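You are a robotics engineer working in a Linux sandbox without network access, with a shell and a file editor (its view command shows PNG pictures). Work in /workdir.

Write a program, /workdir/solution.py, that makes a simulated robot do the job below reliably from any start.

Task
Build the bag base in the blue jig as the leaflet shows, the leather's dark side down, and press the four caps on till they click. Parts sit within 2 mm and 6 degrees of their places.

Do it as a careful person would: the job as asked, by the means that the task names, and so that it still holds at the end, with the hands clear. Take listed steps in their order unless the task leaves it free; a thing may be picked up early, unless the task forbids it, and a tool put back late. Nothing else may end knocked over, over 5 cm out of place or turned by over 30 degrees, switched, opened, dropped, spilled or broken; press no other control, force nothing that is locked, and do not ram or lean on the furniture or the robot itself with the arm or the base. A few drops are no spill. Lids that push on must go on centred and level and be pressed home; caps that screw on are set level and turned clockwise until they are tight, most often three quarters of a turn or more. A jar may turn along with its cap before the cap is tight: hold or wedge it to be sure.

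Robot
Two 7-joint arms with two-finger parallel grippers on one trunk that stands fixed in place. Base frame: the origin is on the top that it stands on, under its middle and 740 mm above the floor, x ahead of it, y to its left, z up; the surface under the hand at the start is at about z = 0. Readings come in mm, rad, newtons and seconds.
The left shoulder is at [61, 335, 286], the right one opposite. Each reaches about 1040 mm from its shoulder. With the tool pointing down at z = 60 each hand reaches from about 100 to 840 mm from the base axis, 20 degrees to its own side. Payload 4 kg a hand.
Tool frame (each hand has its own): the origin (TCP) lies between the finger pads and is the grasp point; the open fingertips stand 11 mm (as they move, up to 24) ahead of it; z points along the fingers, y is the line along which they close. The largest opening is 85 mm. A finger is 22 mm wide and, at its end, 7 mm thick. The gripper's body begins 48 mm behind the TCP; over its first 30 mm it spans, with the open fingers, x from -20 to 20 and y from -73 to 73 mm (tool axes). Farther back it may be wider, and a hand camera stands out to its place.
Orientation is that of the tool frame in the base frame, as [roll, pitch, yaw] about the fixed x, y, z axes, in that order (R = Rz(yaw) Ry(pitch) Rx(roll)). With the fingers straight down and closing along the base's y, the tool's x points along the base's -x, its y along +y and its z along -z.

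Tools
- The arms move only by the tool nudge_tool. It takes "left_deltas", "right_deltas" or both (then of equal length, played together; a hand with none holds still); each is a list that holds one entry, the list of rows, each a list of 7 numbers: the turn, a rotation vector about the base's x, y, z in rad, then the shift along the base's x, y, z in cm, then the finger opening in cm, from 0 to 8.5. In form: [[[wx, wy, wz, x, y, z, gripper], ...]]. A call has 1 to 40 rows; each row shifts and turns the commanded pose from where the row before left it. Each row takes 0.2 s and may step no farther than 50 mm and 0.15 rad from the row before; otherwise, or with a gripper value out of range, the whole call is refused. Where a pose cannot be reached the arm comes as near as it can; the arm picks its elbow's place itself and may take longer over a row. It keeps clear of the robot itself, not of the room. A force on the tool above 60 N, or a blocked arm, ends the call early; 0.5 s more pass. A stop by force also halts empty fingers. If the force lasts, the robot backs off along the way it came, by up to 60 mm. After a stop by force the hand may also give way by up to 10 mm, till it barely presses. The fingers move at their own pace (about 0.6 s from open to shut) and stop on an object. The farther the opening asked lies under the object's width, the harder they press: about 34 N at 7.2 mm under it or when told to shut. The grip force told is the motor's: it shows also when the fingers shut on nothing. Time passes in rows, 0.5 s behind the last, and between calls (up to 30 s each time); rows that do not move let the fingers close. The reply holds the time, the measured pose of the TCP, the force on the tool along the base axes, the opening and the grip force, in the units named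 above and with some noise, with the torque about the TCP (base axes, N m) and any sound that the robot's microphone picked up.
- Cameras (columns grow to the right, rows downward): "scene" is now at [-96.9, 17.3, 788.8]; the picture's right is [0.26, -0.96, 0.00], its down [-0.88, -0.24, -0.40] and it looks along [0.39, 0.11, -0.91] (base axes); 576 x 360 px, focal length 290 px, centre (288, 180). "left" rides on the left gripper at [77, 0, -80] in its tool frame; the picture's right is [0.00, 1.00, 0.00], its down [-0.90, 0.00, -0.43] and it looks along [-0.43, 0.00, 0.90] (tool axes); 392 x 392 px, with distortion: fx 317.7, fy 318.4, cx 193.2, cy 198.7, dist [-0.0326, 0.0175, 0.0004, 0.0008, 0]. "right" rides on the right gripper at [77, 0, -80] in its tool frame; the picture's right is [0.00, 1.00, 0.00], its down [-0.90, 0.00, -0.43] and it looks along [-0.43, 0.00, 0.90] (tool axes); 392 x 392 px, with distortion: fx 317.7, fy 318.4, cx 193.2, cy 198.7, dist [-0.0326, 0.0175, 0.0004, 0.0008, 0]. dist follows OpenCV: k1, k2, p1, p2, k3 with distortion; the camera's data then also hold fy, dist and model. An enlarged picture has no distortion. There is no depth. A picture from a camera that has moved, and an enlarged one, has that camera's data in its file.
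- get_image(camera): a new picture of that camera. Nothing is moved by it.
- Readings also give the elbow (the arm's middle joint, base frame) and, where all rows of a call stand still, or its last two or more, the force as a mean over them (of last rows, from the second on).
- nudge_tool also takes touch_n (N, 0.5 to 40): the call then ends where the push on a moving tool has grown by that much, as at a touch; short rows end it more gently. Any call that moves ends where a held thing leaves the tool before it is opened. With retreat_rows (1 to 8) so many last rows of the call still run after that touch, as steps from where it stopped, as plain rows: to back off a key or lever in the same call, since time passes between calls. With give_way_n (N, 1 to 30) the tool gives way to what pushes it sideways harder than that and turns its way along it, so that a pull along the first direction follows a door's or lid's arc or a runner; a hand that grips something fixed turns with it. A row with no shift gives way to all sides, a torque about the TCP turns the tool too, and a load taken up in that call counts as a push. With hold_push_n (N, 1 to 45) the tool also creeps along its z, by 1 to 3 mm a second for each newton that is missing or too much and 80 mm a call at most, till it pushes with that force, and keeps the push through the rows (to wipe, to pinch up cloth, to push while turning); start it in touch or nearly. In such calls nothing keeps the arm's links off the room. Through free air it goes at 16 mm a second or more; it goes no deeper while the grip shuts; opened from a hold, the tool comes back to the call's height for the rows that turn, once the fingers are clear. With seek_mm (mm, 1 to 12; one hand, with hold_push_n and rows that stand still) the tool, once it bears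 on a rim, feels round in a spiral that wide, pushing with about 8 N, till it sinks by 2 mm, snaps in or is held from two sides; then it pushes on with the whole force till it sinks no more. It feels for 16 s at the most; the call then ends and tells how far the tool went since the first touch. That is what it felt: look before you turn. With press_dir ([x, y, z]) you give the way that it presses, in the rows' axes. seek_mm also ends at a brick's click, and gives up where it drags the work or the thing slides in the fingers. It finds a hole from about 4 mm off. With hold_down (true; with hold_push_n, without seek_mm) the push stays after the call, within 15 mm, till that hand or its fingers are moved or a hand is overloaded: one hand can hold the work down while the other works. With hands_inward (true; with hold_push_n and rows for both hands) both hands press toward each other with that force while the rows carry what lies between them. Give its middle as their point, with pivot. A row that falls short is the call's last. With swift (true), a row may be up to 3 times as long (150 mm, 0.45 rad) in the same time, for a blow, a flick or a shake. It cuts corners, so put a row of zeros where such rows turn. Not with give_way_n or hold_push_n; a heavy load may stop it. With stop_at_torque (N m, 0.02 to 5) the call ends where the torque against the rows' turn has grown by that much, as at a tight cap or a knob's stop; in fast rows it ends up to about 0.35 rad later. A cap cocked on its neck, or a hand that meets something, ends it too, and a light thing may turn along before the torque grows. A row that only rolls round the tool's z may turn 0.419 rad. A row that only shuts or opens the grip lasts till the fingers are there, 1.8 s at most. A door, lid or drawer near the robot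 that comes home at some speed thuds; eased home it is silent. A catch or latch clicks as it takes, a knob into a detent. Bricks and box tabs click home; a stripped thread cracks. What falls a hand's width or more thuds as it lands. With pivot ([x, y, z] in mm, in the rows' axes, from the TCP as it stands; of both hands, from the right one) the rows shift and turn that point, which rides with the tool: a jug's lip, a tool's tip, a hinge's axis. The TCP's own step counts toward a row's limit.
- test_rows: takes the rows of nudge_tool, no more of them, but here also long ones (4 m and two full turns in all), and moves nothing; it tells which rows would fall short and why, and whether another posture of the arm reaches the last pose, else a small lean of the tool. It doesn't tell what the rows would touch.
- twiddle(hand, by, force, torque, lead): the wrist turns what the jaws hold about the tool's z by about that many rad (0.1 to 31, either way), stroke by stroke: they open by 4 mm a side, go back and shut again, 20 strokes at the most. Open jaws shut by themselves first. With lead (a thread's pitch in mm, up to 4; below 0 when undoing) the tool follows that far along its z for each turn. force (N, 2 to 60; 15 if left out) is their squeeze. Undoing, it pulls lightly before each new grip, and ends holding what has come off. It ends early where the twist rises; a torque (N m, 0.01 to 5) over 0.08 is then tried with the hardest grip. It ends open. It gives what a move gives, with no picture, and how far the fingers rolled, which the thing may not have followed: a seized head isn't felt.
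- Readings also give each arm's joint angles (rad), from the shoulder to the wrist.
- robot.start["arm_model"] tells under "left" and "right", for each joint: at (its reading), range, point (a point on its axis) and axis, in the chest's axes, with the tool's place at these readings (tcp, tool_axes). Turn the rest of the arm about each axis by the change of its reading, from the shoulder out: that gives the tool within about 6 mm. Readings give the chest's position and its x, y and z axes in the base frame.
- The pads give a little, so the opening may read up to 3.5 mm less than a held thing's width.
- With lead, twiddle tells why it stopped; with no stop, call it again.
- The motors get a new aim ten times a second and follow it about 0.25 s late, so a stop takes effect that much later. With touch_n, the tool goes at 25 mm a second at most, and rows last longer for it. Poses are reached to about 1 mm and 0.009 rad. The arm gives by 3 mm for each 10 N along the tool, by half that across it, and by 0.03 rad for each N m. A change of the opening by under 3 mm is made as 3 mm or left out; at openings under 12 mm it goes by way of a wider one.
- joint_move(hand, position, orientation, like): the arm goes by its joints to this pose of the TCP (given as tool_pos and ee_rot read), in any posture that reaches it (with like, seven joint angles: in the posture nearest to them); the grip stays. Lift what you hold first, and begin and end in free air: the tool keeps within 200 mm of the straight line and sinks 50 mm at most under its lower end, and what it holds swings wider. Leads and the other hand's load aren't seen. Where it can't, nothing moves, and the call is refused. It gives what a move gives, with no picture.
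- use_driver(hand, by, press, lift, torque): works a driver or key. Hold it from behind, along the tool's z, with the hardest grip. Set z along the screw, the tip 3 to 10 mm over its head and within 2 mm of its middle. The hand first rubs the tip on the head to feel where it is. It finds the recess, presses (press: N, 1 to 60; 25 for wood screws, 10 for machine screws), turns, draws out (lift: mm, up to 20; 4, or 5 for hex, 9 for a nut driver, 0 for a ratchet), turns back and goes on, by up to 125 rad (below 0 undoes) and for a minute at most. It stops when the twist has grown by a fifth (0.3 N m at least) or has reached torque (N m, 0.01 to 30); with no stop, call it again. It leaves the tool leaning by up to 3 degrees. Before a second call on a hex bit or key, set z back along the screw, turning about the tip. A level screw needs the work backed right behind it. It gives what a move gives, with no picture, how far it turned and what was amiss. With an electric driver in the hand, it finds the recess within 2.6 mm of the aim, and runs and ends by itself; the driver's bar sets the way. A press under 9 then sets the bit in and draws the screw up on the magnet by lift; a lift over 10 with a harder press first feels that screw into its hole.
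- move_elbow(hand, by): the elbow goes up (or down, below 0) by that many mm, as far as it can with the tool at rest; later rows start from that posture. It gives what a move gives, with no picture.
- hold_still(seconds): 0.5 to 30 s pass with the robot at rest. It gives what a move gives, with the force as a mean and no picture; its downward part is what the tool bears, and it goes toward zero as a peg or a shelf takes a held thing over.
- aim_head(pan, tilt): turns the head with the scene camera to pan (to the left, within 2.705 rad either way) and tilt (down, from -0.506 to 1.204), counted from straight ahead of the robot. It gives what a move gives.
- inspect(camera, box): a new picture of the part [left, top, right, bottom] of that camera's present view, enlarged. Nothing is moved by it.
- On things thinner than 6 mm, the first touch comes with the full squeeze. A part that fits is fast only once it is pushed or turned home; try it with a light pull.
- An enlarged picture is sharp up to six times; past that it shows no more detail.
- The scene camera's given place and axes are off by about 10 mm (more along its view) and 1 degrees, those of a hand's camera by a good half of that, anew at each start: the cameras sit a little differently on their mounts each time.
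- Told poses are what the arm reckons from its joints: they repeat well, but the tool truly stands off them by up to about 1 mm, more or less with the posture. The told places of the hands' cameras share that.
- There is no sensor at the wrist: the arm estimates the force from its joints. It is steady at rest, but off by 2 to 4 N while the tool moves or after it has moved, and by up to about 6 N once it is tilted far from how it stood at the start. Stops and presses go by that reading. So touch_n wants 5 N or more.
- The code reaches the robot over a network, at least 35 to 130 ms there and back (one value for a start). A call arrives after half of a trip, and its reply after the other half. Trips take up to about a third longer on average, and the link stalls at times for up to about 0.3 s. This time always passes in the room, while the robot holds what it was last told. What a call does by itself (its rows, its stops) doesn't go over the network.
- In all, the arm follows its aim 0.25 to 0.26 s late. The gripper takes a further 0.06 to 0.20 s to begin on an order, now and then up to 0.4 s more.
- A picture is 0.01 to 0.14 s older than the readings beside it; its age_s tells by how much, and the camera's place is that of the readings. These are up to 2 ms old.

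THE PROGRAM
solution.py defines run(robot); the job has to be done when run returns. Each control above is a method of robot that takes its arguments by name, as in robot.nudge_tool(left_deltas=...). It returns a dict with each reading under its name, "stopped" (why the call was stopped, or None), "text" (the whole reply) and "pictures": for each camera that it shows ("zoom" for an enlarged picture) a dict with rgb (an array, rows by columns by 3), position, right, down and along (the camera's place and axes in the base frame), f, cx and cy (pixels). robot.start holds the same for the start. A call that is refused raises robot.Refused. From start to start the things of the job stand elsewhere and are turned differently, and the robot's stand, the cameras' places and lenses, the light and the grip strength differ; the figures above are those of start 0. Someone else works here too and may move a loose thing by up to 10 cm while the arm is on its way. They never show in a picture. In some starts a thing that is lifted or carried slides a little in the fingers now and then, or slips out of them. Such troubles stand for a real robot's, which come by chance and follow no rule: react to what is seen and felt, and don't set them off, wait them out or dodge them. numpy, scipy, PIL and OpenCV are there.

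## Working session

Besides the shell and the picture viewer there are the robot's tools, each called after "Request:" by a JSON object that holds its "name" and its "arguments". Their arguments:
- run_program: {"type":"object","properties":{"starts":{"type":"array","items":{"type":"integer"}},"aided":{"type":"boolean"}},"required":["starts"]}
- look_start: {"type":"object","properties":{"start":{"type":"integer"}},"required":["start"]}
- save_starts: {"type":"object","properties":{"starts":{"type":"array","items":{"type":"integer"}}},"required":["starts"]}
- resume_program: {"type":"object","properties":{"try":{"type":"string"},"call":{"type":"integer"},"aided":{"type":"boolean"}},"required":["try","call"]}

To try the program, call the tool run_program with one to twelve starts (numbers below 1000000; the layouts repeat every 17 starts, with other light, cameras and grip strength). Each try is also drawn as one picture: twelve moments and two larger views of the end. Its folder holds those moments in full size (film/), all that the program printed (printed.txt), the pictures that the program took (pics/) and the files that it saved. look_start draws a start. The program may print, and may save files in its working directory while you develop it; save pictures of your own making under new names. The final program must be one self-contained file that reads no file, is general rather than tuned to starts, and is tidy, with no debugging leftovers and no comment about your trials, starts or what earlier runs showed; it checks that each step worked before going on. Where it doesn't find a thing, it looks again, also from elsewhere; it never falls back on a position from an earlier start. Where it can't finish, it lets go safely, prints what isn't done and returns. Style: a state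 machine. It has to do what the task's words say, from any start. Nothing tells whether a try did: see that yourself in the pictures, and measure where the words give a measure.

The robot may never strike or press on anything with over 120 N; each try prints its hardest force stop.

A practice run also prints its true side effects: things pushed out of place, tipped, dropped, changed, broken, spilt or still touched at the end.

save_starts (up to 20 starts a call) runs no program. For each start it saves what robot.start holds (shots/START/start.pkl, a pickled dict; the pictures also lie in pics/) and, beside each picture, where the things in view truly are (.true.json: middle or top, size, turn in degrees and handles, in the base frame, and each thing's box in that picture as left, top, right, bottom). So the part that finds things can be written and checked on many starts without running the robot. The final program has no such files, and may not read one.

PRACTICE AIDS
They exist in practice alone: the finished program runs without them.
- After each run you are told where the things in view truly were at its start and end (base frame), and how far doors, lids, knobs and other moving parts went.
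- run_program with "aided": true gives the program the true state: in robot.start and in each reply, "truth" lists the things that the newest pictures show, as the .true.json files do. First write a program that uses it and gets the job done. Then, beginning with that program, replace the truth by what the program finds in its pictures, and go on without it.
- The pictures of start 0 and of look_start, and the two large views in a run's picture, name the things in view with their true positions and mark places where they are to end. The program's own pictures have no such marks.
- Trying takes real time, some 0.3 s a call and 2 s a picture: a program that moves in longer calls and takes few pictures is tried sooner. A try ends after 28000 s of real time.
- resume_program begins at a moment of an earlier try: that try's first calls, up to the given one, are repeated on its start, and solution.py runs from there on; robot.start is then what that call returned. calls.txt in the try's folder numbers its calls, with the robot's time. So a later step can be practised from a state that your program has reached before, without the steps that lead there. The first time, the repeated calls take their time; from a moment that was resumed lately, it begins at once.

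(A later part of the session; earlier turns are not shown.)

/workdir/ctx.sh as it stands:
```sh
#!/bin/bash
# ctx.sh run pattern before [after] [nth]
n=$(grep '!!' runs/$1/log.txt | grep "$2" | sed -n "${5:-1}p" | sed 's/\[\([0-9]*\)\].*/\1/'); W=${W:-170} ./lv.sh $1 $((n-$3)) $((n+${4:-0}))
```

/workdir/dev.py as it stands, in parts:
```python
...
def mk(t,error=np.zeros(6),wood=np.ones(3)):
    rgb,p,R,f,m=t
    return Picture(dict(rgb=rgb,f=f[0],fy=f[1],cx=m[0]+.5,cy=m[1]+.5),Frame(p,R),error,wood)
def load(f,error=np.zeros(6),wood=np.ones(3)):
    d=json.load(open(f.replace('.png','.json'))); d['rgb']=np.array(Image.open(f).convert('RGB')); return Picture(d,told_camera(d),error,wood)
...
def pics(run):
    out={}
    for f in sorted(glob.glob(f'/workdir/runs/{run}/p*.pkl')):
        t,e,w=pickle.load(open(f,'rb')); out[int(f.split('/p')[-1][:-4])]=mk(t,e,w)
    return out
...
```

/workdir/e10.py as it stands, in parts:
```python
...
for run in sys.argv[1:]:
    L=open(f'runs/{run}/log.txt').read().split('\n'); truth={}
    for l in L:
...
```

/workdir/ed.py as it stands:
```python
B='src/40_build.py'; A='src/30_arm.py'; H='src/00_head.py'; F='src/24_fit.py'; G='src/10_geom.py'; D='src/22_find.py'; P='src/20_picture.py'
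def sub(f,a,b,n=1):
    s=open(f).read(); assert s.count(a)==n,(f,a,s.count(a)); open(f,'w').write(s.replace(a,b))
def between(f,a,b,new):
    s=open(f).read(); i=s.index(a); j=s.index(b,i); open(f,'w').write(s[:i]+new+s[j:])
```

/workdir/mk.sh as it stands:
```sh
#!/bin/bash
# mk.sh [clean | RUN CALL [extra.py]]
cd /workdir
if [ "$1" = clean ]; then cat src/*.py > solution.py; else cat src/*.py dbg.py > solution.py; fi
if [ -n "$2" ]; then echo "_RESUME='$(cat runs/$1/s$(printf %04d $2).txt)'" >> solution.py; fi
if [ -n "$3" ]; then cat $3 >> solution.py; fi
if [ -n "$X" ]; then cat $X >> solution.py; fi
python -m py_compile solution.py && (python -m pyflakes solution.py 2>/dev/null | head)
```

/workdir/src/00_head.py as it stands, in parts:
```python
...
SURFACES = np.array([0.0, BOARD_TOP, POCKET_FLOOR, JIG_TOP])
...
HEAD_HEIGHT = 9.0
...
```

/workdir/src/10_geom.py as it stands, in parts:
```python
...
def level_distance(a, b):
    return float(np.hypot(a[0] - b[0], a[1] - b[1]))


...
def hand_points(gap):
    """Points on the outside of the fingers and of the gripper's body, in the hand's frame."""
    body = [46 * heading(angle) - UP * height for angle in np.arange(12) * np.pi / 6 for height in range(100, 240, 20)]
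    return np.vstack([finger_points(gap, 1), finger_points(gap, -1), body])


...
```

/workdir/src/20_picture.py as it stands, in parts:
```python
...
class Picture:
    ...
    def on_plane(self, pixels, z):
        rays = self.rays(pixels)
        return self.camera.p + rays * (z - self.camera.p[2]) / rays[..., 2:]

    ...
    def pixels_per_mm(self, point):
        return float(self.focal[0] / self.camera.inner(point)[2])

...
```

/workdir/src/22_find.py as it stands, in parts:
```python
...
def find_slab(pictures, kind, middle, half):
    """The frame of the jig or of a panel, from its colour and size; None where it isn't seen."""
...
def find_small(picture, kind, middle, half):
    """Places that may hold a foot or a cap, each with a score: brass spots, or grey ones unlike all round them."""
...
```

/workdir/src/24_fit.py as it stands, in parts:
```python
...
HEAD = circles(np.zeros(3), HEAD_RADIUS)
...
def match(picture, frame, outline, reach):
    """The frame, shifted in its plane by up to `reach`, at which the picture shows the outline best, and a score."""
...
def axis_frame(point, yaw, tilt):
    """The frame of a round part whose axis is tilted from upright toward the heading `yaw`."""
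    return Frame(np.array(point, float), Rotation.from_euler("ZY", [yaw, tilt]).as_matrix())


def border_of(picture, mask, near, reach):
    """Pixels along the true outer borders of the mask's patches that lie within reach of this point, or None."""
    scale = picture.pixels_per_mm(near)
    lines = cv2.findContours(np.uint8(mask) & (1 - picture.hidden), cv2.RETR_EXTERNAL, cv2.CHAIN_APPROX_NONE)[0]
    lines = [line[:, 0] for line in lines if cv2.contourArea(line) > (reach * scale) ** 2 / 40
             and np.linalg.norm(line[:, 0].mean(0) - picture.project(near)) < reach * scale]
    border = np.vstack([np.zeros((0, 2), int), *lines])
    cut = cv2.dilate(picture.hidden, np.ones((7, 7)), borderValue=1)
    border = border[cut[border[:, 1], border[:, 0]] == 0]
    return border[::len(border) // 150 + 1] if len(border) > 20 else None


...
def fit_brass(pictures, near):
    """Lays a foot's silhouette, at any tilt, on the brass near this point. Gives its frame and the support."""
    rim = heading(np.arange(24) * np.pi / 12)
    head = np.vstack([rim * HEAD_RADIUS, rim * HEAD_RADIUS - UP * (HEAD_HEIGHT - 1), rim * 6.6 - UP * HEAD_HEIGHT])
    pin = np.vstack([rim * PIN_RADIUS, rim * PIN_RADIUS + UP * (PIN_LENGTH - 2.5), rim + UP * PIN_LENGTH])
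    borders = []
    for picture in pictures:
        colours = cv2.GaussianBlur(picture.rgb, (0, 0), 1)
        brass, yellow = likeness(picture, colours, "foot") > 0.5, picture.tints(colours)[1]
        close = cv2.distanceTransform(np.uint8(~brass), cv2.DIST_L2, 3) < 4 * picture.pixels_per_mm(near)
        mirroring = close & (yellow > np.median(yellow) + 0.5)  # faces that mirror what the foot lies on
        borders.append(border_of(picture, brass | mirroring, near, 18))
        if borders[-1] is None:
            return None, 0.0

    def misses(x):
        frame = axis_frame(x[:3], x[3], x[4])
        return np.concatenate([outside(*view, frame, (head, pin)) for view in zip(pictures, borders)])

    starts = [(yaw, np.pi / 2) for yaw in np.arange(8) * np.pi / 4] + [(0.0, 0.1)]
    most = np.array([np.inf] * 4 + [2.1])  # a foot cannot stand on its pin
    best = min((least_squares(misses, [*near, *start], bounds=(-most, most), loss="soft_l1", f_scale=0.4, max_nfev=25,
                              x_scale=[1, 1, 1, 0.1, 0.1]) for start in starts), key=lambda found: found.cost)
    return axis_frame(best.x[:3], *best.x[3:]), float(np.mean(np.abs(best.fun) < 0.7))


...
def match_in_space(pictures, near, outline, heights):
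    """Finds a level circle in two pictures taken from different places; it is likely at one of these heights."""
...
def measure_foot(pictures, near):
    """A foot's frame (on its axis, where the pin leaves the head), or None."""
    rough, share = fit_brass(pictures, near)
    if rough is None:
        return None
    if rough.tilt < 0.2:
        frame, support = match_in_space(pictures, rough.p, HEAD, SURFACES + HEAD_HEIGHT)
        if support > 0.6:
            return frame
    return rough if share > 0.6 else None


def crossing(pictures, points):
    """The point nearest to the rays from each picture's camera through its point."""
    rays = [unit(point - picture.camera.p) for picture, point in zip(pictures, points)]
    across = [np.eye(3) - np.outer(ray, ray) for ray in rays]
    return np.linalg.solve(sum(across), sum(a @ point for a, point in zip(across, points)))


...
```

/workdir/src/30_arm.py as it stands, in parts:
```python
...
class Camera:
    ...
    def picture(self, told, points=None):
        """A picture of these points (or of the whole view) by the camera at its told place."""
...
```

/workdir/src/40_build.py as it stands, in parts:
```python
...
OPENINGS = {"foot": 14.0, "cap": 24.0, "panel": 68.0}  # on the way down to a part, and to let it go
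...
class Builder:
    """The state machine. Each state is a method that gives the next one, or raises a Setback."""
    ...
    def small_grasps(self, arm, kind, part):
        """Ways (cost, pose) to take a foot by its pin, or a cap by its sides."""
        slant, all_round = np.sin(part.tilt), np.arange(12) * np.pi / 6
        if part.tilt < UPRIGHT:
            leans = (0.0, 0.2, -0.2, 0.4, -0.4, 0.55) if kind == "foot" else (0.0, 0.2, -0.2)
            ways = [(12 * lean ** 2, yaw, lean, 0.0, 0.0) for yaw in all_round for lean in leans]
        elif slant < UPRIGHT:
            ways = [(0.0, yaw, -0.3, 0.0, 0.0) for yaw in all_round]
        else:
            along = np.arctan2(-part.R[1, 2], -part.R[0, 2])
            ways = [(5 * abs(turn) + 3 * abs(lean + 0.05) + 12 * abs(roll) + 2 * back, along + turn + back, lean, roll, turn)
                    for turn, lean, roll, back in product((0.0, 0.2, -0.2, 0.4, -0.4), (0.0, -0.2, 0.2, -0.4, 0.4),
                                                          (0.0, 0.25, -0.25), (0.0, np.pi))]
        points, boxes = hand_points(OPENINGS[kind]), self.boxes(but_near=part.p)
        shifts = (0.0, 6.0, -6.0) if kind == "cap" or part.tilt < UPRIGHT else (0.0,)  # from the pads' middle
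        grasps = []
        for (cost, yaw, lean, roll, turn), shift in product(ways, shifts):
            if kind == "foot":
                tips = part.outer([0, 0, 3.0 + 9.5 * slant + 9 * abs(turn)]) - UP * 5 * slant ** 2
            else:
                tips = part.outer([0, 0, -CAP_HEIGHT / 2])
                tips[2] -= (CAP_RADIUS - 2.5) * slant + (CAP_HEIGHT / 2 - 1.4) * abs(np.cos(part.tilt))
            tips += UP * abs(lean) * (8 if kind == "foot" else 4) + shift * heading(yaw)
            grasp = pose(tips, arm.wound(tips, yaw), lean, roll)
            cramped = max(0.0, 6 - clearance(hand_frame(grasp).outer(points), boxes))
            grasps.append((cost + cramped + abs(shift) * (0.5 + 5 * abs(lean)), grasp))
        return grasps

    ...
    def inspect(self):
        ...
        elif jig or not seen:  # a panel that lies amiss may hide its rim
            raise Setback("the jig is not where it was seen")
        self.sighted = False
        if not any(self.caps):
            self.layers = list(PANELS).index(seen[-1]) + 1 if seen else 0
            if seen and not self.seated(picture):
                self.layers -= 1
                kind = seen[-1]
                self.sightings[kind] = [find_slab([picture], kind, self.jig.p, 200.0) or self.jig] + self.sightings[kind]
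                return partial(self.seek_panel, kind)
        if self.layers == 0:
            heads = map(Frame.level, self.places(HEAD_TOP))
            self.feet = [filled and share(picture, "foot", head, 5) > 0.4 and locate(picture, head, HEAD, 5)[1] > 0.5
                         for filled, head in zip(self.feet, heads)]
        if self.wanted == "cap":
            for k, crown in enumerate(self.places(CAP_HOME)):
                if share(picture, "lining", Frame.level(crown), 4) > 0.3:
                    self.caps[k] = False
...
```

View /tmp/a.png

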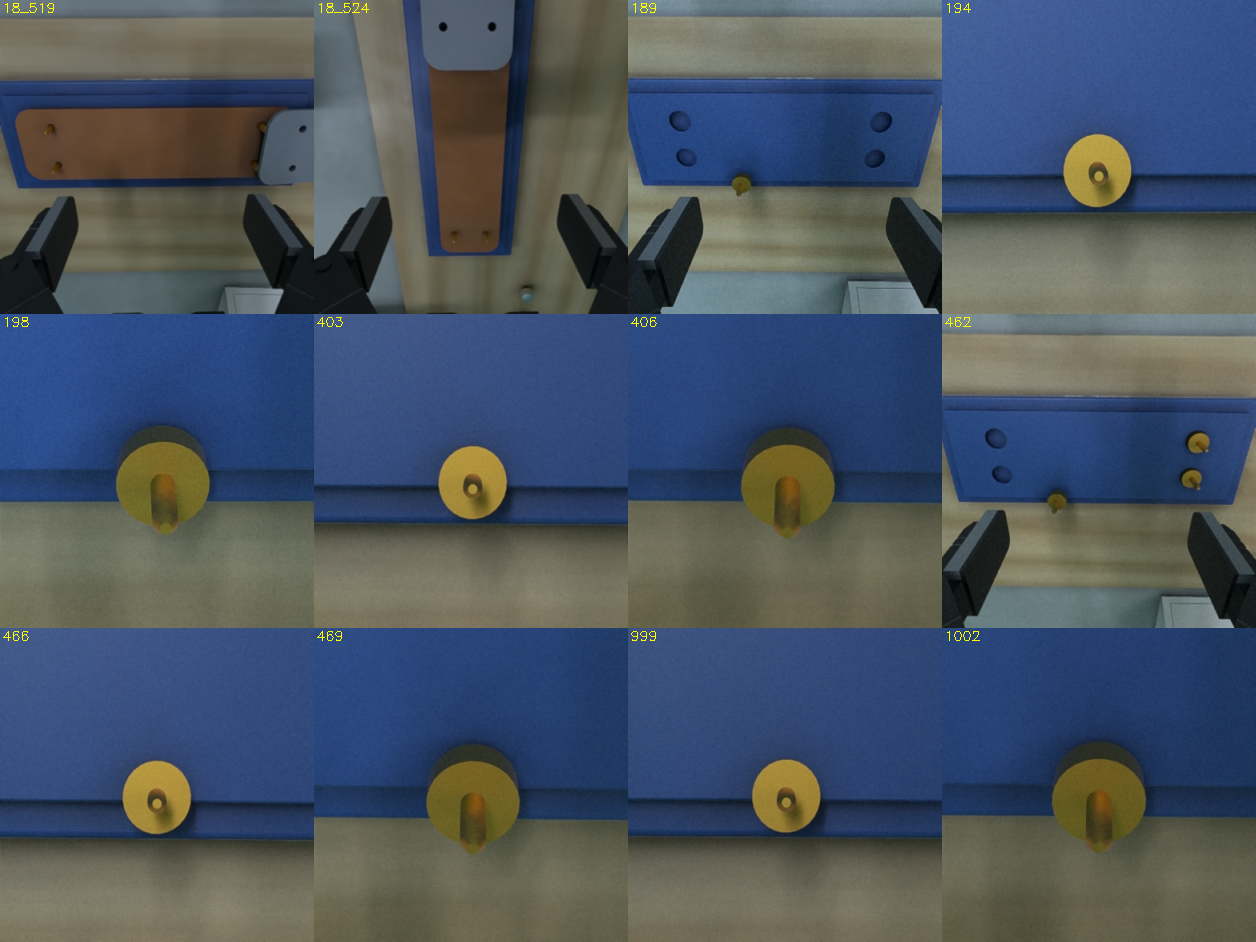

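```bash
cd /workdir && python - <<'E'
from ed import *
sub(B,'''                self.sightings[kind] = [find_slab([picture], kind, self.jig.p, 200.0) or self.jig] + self.sightings[kind]
''','''                self.sightings[kind].append(find_slab([picture], kind, self.jig.p, 200.0) or self.jig)
''')
between(F,'''        close = cv2.distanceTransform''','''        borders.append(''','''        scale = picture.pixels_per_mm(near)
        close = cv2.distanceTransform(np.uint8(~brass), cv2.DIST_L2, 3) < 4 * scale
        ground = cv2.medianBlur(np.uint8(np.clip(yellow * 80 + 128, 0, 255)), 2 * min(int(14 * scale), 120) + 1)
        mirroring = close & (yellow > (ground - 128.0) / 80 + 0.5)  # faces that mirror what the foot lies on
''')
between(F,'''    most = np.array([np.inf] * 4''','''    return axis_frame(best.x''','''    bounds = np.array([(-np.inf, np.inf)] * 2 + [(0, 60), (-np.inf, np.inf), (-2.1, 2.1)]).T  # it cannot stand on its pin
    best = min((least_squares(misses, [*near, *start], bounds=bounds, loss="soft_l1", f_scale=0.4, max_nfev=25,
                              x_scale=[1, 1, 1, 0.1, 0.1]) for start in starts), key=lambda found: found.cost)
''')
between(F,'''    if rough.tilt < 0.2:''','''    return rough if share''','''    if rough.tilt < 0.2 or share < 0.6:
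        frame, support = match_in_space(pictures, rough.p if share > 0.6 else near, HEAD, SURFACES + HEAD_HEIGHT)
        if support > (0.6 if rough.tilt < 0.2 else 0.75):
            return frame
''')
E
cat > t_feet.py <<'E'
# re-measure all feet of given runs offline and compare with the logged result
import sys,re
from dev import *
for run in sys.argv[1:]:
    p=pics(run); ks=sorted(p); L=open(f'runs/{run}/log.txt').read().split('\n')
    for l in L:
        m=re.match(r'\[(\d+)\]\s+measure_foot -> (.*)',l)
        if not m: continue
        b=int(m[1]); a=ks[ks.index(b)-1]
        near=crossing([p[a],p[b]],[p[a].on_plane(p[a].size/2.,14),p[b].on_plane(p[b].size/2.,14)])
        near=p[b].on_plane(p[b].size/2.,20)
        spots=find_small(p[a],'foot',near,60.)
        if not spots: print(run,b,'nospot',m[2]); continue
        near=max(spots,key=lambda s:s[0]-level_distance(s[1],near)/30)[1]
        r,s=fit_brass([p[a],p[b]],near); f=measure_foot([p[a],p[b]],near)
        print(run[-7:],b,'share %.2f'%s,None if f is None else (f.p.round(1).tolist(),round(np.degrees(f.tilt))),'|',re.sub(r'\s+',' ',m[2])[:70])
E
python t_feet.py 044_start21 044_start63 044_start64
```

```text
start21 108 share 1.00 ([209.0, -308.4, 18.0], 0) | F([ 208.98 -308.41 18. ] yaw 0.00 tilt 0.0)
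start21 154 share 0.99 ([226.8, -174.8, 18.0], 0) | F([ 226.76 -174.8 18. ] yaw 0.00 tilt 0.0)
start21 198 share 0.95 ([254.6, 21.7, 37.0], 0) | None
start21 230 share 0.96 ([254.8, 21.7, 37.0], 0) | None
start21 331 share 1.00 ([182.7, -95.8, 18.0], 0) | F([182.71 -95.79 18. ] yaw 0.00 tilt 0.0)
start21 373 share 1.00 ([199.9, -53.0, 37.0], 0) | F([199.89 -52.97 37. ] yaw 0.00 tilt 0.0)
start21 406 share 0.97 ([254.3, 22.3, 37.0], 0) | None
start21 439 share 1.00 ([222.9, -113.9, 18.0], 0) | F([ 222.92 -113.85 18. ] yaw 0.00 tilt 0.0)
start21 469 share 0.95 ([254.4, 22.2, 37.0], 0) | None
start21 503 share 0.97 ([254.3, 22.2, 37.0], 0) | None
start21 535 share 0.97 ([254.3, 22.3, 37.0], 0) | None
start21 643 share 0.89 ([254.3, 22.1, 37.0], 0) | None
start21 677 share 0.76 ([256.7, 25.1, 36.4], 59) | None
start21 709 share 0.76 ([256.0, 25.4, 36.1], 62) | None
start21 741 share 0.76 ([257.6, 23.2, 35.9], 60) | None
start21 848 share 0.94 ([86.2, -48.2, 9.0], 0) | F([ 86.18 -48.18 9. ] yaw 0.00 tilt 0.0)
start21 962 share 0.96 ([254.0, 22.4, 37.0], 0) | F([339.54 28.86 144.39] yaw -8.67 tilt 87.7)
start21 1002 share 0.97 ([254.2, 22.2, 37.0], 0) | None
start21 1035 share 0.93 ([254.3, 22.3, 37.0], 0) | None
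start21 1161 share 0.83 ([254.2, 22.2, 37.0], 0) | None
start21 1193 share 0.93 ([254.4, 22.1, 37.0], 0) | None
start21 1226 share 0.91 ([254.1, 22.3, 37.0], 0) | None
start21 1375 share 0.98 ([254.4, 22.2, 37.0], 0) | F([254.43 22.2 37. ] yaw 0.00 tilt 0.0)
start21 1411 share 0.94 ([254.1, 3.0, 37.0], 0) | F([254.13 3.03 37. ] yaw 0.00 tilt 0.0)
start63 109 share 1.00 ([158.5, -329.3, 18.0], 0) | F([ 158.48 -329.31 18. ] yaw 0.00 tilt 0.0)
start63 157 share 1.00 ([159.4, -328.4, 18.0], 0) | F([ 159.38 -328.43 18. ] yaw 0.00 tilt 0.0)
start63 204 share 0.97 ([160.3, -349.3, 17.0], 88) | F([ 160.27 -349.3 16.98] yaw -91.93 tilt 88.0)
start63 328 share 0.97 ([296.9, -381.1, 18.0], 0) | F([ 296.91 -381.12 18. ] yaw 0.00 tilt 0.0)
start63 365 share 0.98 ([188.2, -148.0, 18.0], 0) | F([ 188.22 -147.99 18. ] yaw 0.00 tilt 0.0)
start63 411 share 0.98 ([281.7, 34.5, 17.4], 86) | F([281.65 34.47 17.44] yaw -0.01 tilt 85.7)
start63 438 share 1.00 ([318.7, 4.0, 18.0], 0) | F([318.68 4.04 18. ] yaw 0.00 tilt 0.0)
start63 480 share 0.97 ([342.3, 5.8, 17.3], 86) | F([342.29 5.85 17.25] yaw 3.87 tilt 86.1)
start63 505 share 1.00 ([319.9, -34.7, 18.0], 0) | F([319.89 -34.73 18. ] yaw 0.00 tilt 0.0)
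start63 548 share 0.87 ([53.2, -165.1, 9.0], 0) | F([ 53.22 -165.06 9. ] yaw 0.00 tilt 0.0)
start63 586 share 0.99 ([160.0, -349.7, 17.0], 87) | F([ 159.96 -349.66 17.05] yaw -100.89 tilt 87.3)
start63 644 share 0.92 ([161.9, -343.7, 16.8], 90) | F([ 161.89 -343.67 16.79] yaw 66.46 tilt 90.1)
start63 739 share 0.98 ([161.5, -343.7, 16.8], 88) | F([ 161.54 -343.73 16.79] yaw -111.44 tilt 88.1)
start63 772 share 1.00 ([319.7, 34.1, 18.0], 0) | F([319.69 34.15 18. ] yaw 0.00 tilt 0.0)
start64 106 share 0.99 ([167.7, -232.9, 18.0], 0) | F([ 167.71 -232.94 18. ] yaw 0.00 tilt 0.0)
start64 139 share 1.00 ([168.9, -119.7, 18.0], 0) | F([ 168.87 -119.74 18. ] yaw 0.00 tilt 0.0)
start64 182 share 0.95 ([225.7, -53.6, 37.0], 0) | F([225.7 -53.58 37. ] yaw 0.00 tilt 0.0)
start64 219 share 0.78 ([395.4, -228.6, 8.1], 62) | F([ 394.48 -232.4 9. ] yaw 0.00 tilt 0.0)
start64 253 share 1.00 ([142.9, -151.9, 18.0], 0) | F([ 142.91 -151.94 18. ] yaw 0.00 tilt 0.0)
start64 298 share 0.94 ([121.9, -155.6, 9.0], 0) | F([ 121.87 -155.63 9. ] yaw 0.00 tilt 0.0)
```

```bash
cd /workdir && cat > t_feet2.py <<'E'
import sys,re,pickle
from dev import *
from multiprocessing import Pool
def job(run):
    out=[]
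    try: L=open(f'runs/{run}/log.txt').read().split('\n')
    except OSError: return out
    ks=sorted(int(f.split('/p')[-1][:-4]) for f in glob.glob(f'runs/{run}/p*.pkl'))
    def P(k):
        t,e,w=pickle.load(open(f'runs/{run}/p{k:04d}.pkl','rb')); return mk(t,e,w)
    for l in L:
        m=re.match(r'\[(\d+)\]\s+measure_foot -> (.*)',l)
        if not m: continue
        b=int(m[1]); a=ks[ks.index(b)-1]; pa,pb=P(a),P(b)
        near=pb.on_plane(pb.size/2.,14)
        spots=find_small(pa,'foot',near,60.)
        if not spots: continue
        near=max(spots,key=lambda s:s[0]-level_distance(s[1],near)/30)[1]
        r,s=fit_brass([pa,pb],near); u,su=match_in_space([pa,pb],near,HEAD,SURFACES+HEAD_HEIGHT)
        t=re.search(r'tilt ([\d.]+)',m[2])
        out.append((run,b,s,-1 if r is None else np.degrees(r.tilt),su,u.p[2],float(t[1]) if t else -1))
    return out
if __name__=='__main__':
    runs=[f[5:] for pat in sys.argv[1:] for f in sorted(glob.glob('runs/'+pat))]
    res=sum(Pool(2).map(job,runs),[]); pickle.dump(res,open('/tmp/feet.pkl','wb'))
    up=[r for r in res if r[6]==0]; ly=[r for r in res if r[6]>0]; no=[r for r in res if r[6]<0]
    print(len(up),'upright: support pct',np.percentile([r[4] for r in up],[0,2,5,20,50]))
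    print(len(ly),'tilted: support',sorted([(round(r[4],2),round(r[6])) for r in ly])[::-1][:14])
    print('odd upright',[(r[0],r[1],round(r[2],2),round(r[3]),round(r[4],2),round(r[5],1)) for r in up if r[3]>11 or r[4]<0.7])
    print('none',[(r[0][-7:],r[1],round(r[2],2),round(r[3]),round(r[4],2),round(r[5],1)) for r in no])
E
time OMP_NUM_THREADS=1 python t_feet2.py '044_*' '043_*' '037_*'
```

```text
145 upright: support pct [0.61 0.66 0.71 0.89 0.93]
24 tilted: support [(0.89, 88), (0.59, 25), (0.53, 25), (0.52, 41), (0.46, 94), (0.4, 87), (0.39, 26), (0.38, 110), (0.38, 95), (0.35, 90), (0.34, 92), (0.33, 88), (0.33, 85), (0.33, 85)]
odd upright [('044_start23', 223, 0.73, 62, 0.97, np.float64(32.0)), ('044_start25', 174, 0.94, 4, 0.7, np.float64(18.0)), ('044_start62', 105, 1.0, 2, 0.69, np.float64(18.0)), ('044_start62', 227, 0.99, 2, 0.7, np.float64(18.0)), ('044_start62', 260, 0.99, 3, 0.65, np.float64(18.0)), ('044_start63', 548, 0.89, 11, 1.0, np.float64(9.0)), ('044_start64', 219, 0.94, 12, 0.78, np.float64(9.0)), ('043_start42', 104, 1.0, 2, 0.67, np.float64(18.0)), ('043_start54', 235, 0.79, 43, 0.92, np.float64(9.0)), ('043_start57', 211, 0.9, 2, 0.64, np.float64(9.0)), ('037_start23', 297, 0.88, 12, 0.88, np.float64(9.0)), ('037_start25', 102, 1.0, 2, 0.61, np.float64(18.0))]
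none [('start21', 198, 0.95, 6, 0.96, np.float64(37.0)), ('start21', 230, 0.95, 6, 0.96, np.float64(37.0)), ('start21', 406, 0.97, 3, 0.99, np.float64(37.0)), ('start21', 469, 0.97, 3, 0.96, np.float64(37.0)), ('start21', 503, 0.95, 7, 0.96, np.float64(37.0)), ('start21', 535, 0.96, 3, 0.97, np.float64(37.0)), ('start21', 643, 0.88, 8, 0.99, np.float64(37.0)), ('start21', 677, 0.76, 60, 0.95, np.float64(37.0)), ('start21', 709, 0.76, 61, 0.72, np.float64(37.0)), ('start21', 741, 0.89, 9, 0.95, np.float64(37.0)), ('start21', 1002, 0.97, 3, 0.96, np.float64(37.0)), ('start21', 1035, 0.91, 1, 0.93, np.float64(37.0)), ('start21', 1161, 0.83, 2, 0.9, np.float64(37.0)), ('start21', 1193, 0.93, 9, 0.74, np.float64(39.3)), ('start21', 1226, 0.89, 9, 0.95, np.float64(37.0)), ('start53', 181, 0.0, -1, 0.58, np.float64(18.0)), ('start55', 105, 0.0, -1, 0.54, np.float64(18.0)), ('start58', 106, 0.0, -1, 0.62, np.float64(18.0)), ('start21', 465, 0.27, 76, 0.43, np.float64(44.6)), ('start21', 494, 0.38, 61, 0.95, np.float64(37.0)), ('start21', 524, 0.29, 77, 0.91, np.float64(37.0)), ('start21', 642, 0.25, 61, 0.85, np.float64(37.0)), ('start21', 672, 0.36, 60, 0.96, np.float64(37.0)), ('start21', 702, 0.34, 59, 0.8, np.float64(37.0)), ('start21', 824, 0.27, 70, 0.99, np.float64(37.0)), ('start21', 856, 0.29, 81, 0.84, np.float64(37.0)), ('start21', 886, 0.36, 60, 0.95, np.float64(37.0)), ('start23', 148, 0.96, 1, 0.81, np.float64(18.0)), ('start23', 330, 0.87, 2, 0.9, np.float64(20.3)), ('start23', 364, 0.9, 1, 0.9, np.float64(18.0))]
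real	1m43.520s
user	3m20.930s
sys	0m0.675s
```

```bash
cd /workdir && python - <<'E'
from ed import *
between(F,'''    if rough.tilt < 0.2 or share < 0.6:''','''    return rough if share''','''    standing = rough.tilt < 0.25
    frame, support = match_in_space(pictures, rough.p if standing else near, HEAD, SURFACES + HEAD_HEIGHT)
    if support > (0.55 if standing else 0.7):
        return frame
''')
E
sed -n '/^def fit_brass/,/^def fit_colour/p;/^def measure_foot/,/^def crossing/p' src/24_fit.py; ./ctx.sh 044_start63 "fingers missed" 22 0 1 | grep -v "settle"; ./ctx.sh 044_start63 "fingers missed" 22 0 2| grep -v "settle"; ./ctx.sh 044_start63 "no way" 70 0 | grep -v "settle"
```

```text
def fit_brass(pictures, near):
    """Lays a foot's silhouette, at any tilt, on the brass near this point. Gives its frame and the support."""
    rim = heading(np.arange(24) * np.pi / 12)
    head = np.vstack([rim * HEAD_RADIUS, rim * HEAD_RADIUS - UP * (HEAD_HEIGHT - 1), rim * 6.6 - UP * HEAD_HEIGHT])
    pin = np.vstack([rim * PIN_RADIUS, rim * PIN_RADIUS + UP * (PIN_LENGTH - 2.5), rim + UP * PIN_LENGTH])
    borders = []
    for picture in pictures:
        colours = cv2.GaussianBlur(picture.rgb, (0, 0), 1)
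        brass, yellow = likeness(picture, colours, "foot") > 0.5, picture.tints(colours)[1]
        scale = picture.pixels_per_mm(near)
        close = cv2.distanceTransform(np.uint8(~brass), cv2.DIST_L2, 3) < 4 * scale
        ground = cv2.medianBlur(np.uint8(np.clip(yellow * 80 + 128, 0, 255)), 2 * min(int(14 * scale), 120) + 1)
        mirroring = close & (yellow > (ground - 128.0) / 80 + 0.5)  # faces that mirror what the foot lies on
        borders.append(border_of(picture, brass | mirroring, near, 18))
        if borders[-1] is None:
            return None, 0.0

    def misses(x):
        frame = axis_frame(x[:3], x[3], x[4])
        return np.concatenate([outside(*view, frame, (head, pin)) for view in zip(pictures, borders)])

    starts = [(yaw, np.pi / 2) for yaw in np.arange(8) * np.pi / 4] + [(0.0, 0.1)]
    bounds = np.array([(-np.inf, np.inf)] * 2 + [(0, 60), (-np.inf, np.inf), (-2.1, 2.1)]).T  # it cannot stand on its pin
    best = min((least_squares(misses, [*near, *start], bounds=bounds, loss="soft_l1", f_scale=0.4, max_nfev=25,
                              x_scale=[1, 1, 1, 0.1, 0.1]) for start in starts), key=lambda found: found.cost)
    return axis_frame(best.x[:3], *best.x[3:]), float(np.mean(np.abs(best.fun) < 0.7))


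def fit_colour(picture, kind, slab):
def measure_foot(pictures, near):
    """A foot's frame (on its axis, where the pin leaves the head), or None."""
    rough, share = fit_brass(pictures, near)
    if rough is None:
        return None
    standing = rough.tilt < 0.25
    frame, support = match_in_space(pictures, rough.p if standing else near, HEAD, SURFACES + HEAD_HEIGHT)
    if support > (0.55 if standing else 0.7):
        return frame
    return rough if share > 0.6 else None


def crossing(pictures, points):
[204] measure_foot -> F([ 160.27 -349.3 16.98] yaw -91.93 tilt 88.0)
[204] == grasp left 255.9 0 0 0 
[222] feel [ 160.06 -364.54 15.97] F [ 159.6 -365.33 16.01 -4.35 -0.4 0.26] [0.8, 1.5, 1.1] 14.1
[223] grip (0.0,) 0.0 19.4
[223] !! Setback the fingers missed the foot
[223] == recover right 292.1 0 0 0 
[586] measure_foot -> F([ 159.96 -349.66 17.05] yaw -100.89 tilt 87.3)
[586] == grasp left 789.1 3 0 0 
[604] feel [ 158.06 -364.39 16.49] F [ 157.23 -365.53 16.29 -4.5 -0.4 0.25] [2.6, 2.7, 0.5] 13.7
[605] grip (0.0,) 0.0 19.1
[605] !! Setback the fingers missed the foot
[605] == recover right 823.9 3 0 0 
[644] measure_foot -> F([ 161.89 -343.67 16.79] yaw 66.46 tilt 90.1)
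[644] == shove right 875.1 3 0 0 
[706] !! Setback no way to reach it
[706] == recover right 900.2 3 0 0 
```

```bash
cd /workdir && python - <<'E'
from ed import *
sub(B,'''UP * abs(lean) * (8 if kind == "foot" else 4) + shift''','''UP * max(0.0, 11 * abs(lean) - 1.6) + shift''')
between(B,'''            ways = [(5 * abs(turn) + 3 * abs(lean + 0.05)''','''        points, boxes = hand_points(OPENINGS[kind])''','''            angles = (0.0, 0.2, -0.2, 0.4, -0.4)
            ways = [((5 * abs(turn) + 12 * abs(roll)) * (1 + 2 * abs(lean)) + 3 * abs(lean + 0.05) + 2 * back,
                     along + turn + back, lean, roll, turn)
                    for turn, lean, roll, back in product(angles, angles, (0.0, 0.25, -0.25), (0.0, np.pi))]
''')
E
cat > h_panel.py <<'E'
exec_ = None
E
sed -e 's/^_DROPS=.*/_DROPS=dict(leather=2,stiffener=2,lining=2)/' h_drop.py > h_panel.py; cat >> h_panel.py <<'E'

_seek=Builder.seek
def _s2(self):
    if self.wanted=='cap': print('PANELS DONE'); return None
    return _seek(self)
_s2.__name__='seek'; Builder.seek=_s2
E
X=h_panel.py ./mk.sh
```

```text
(no output)
```

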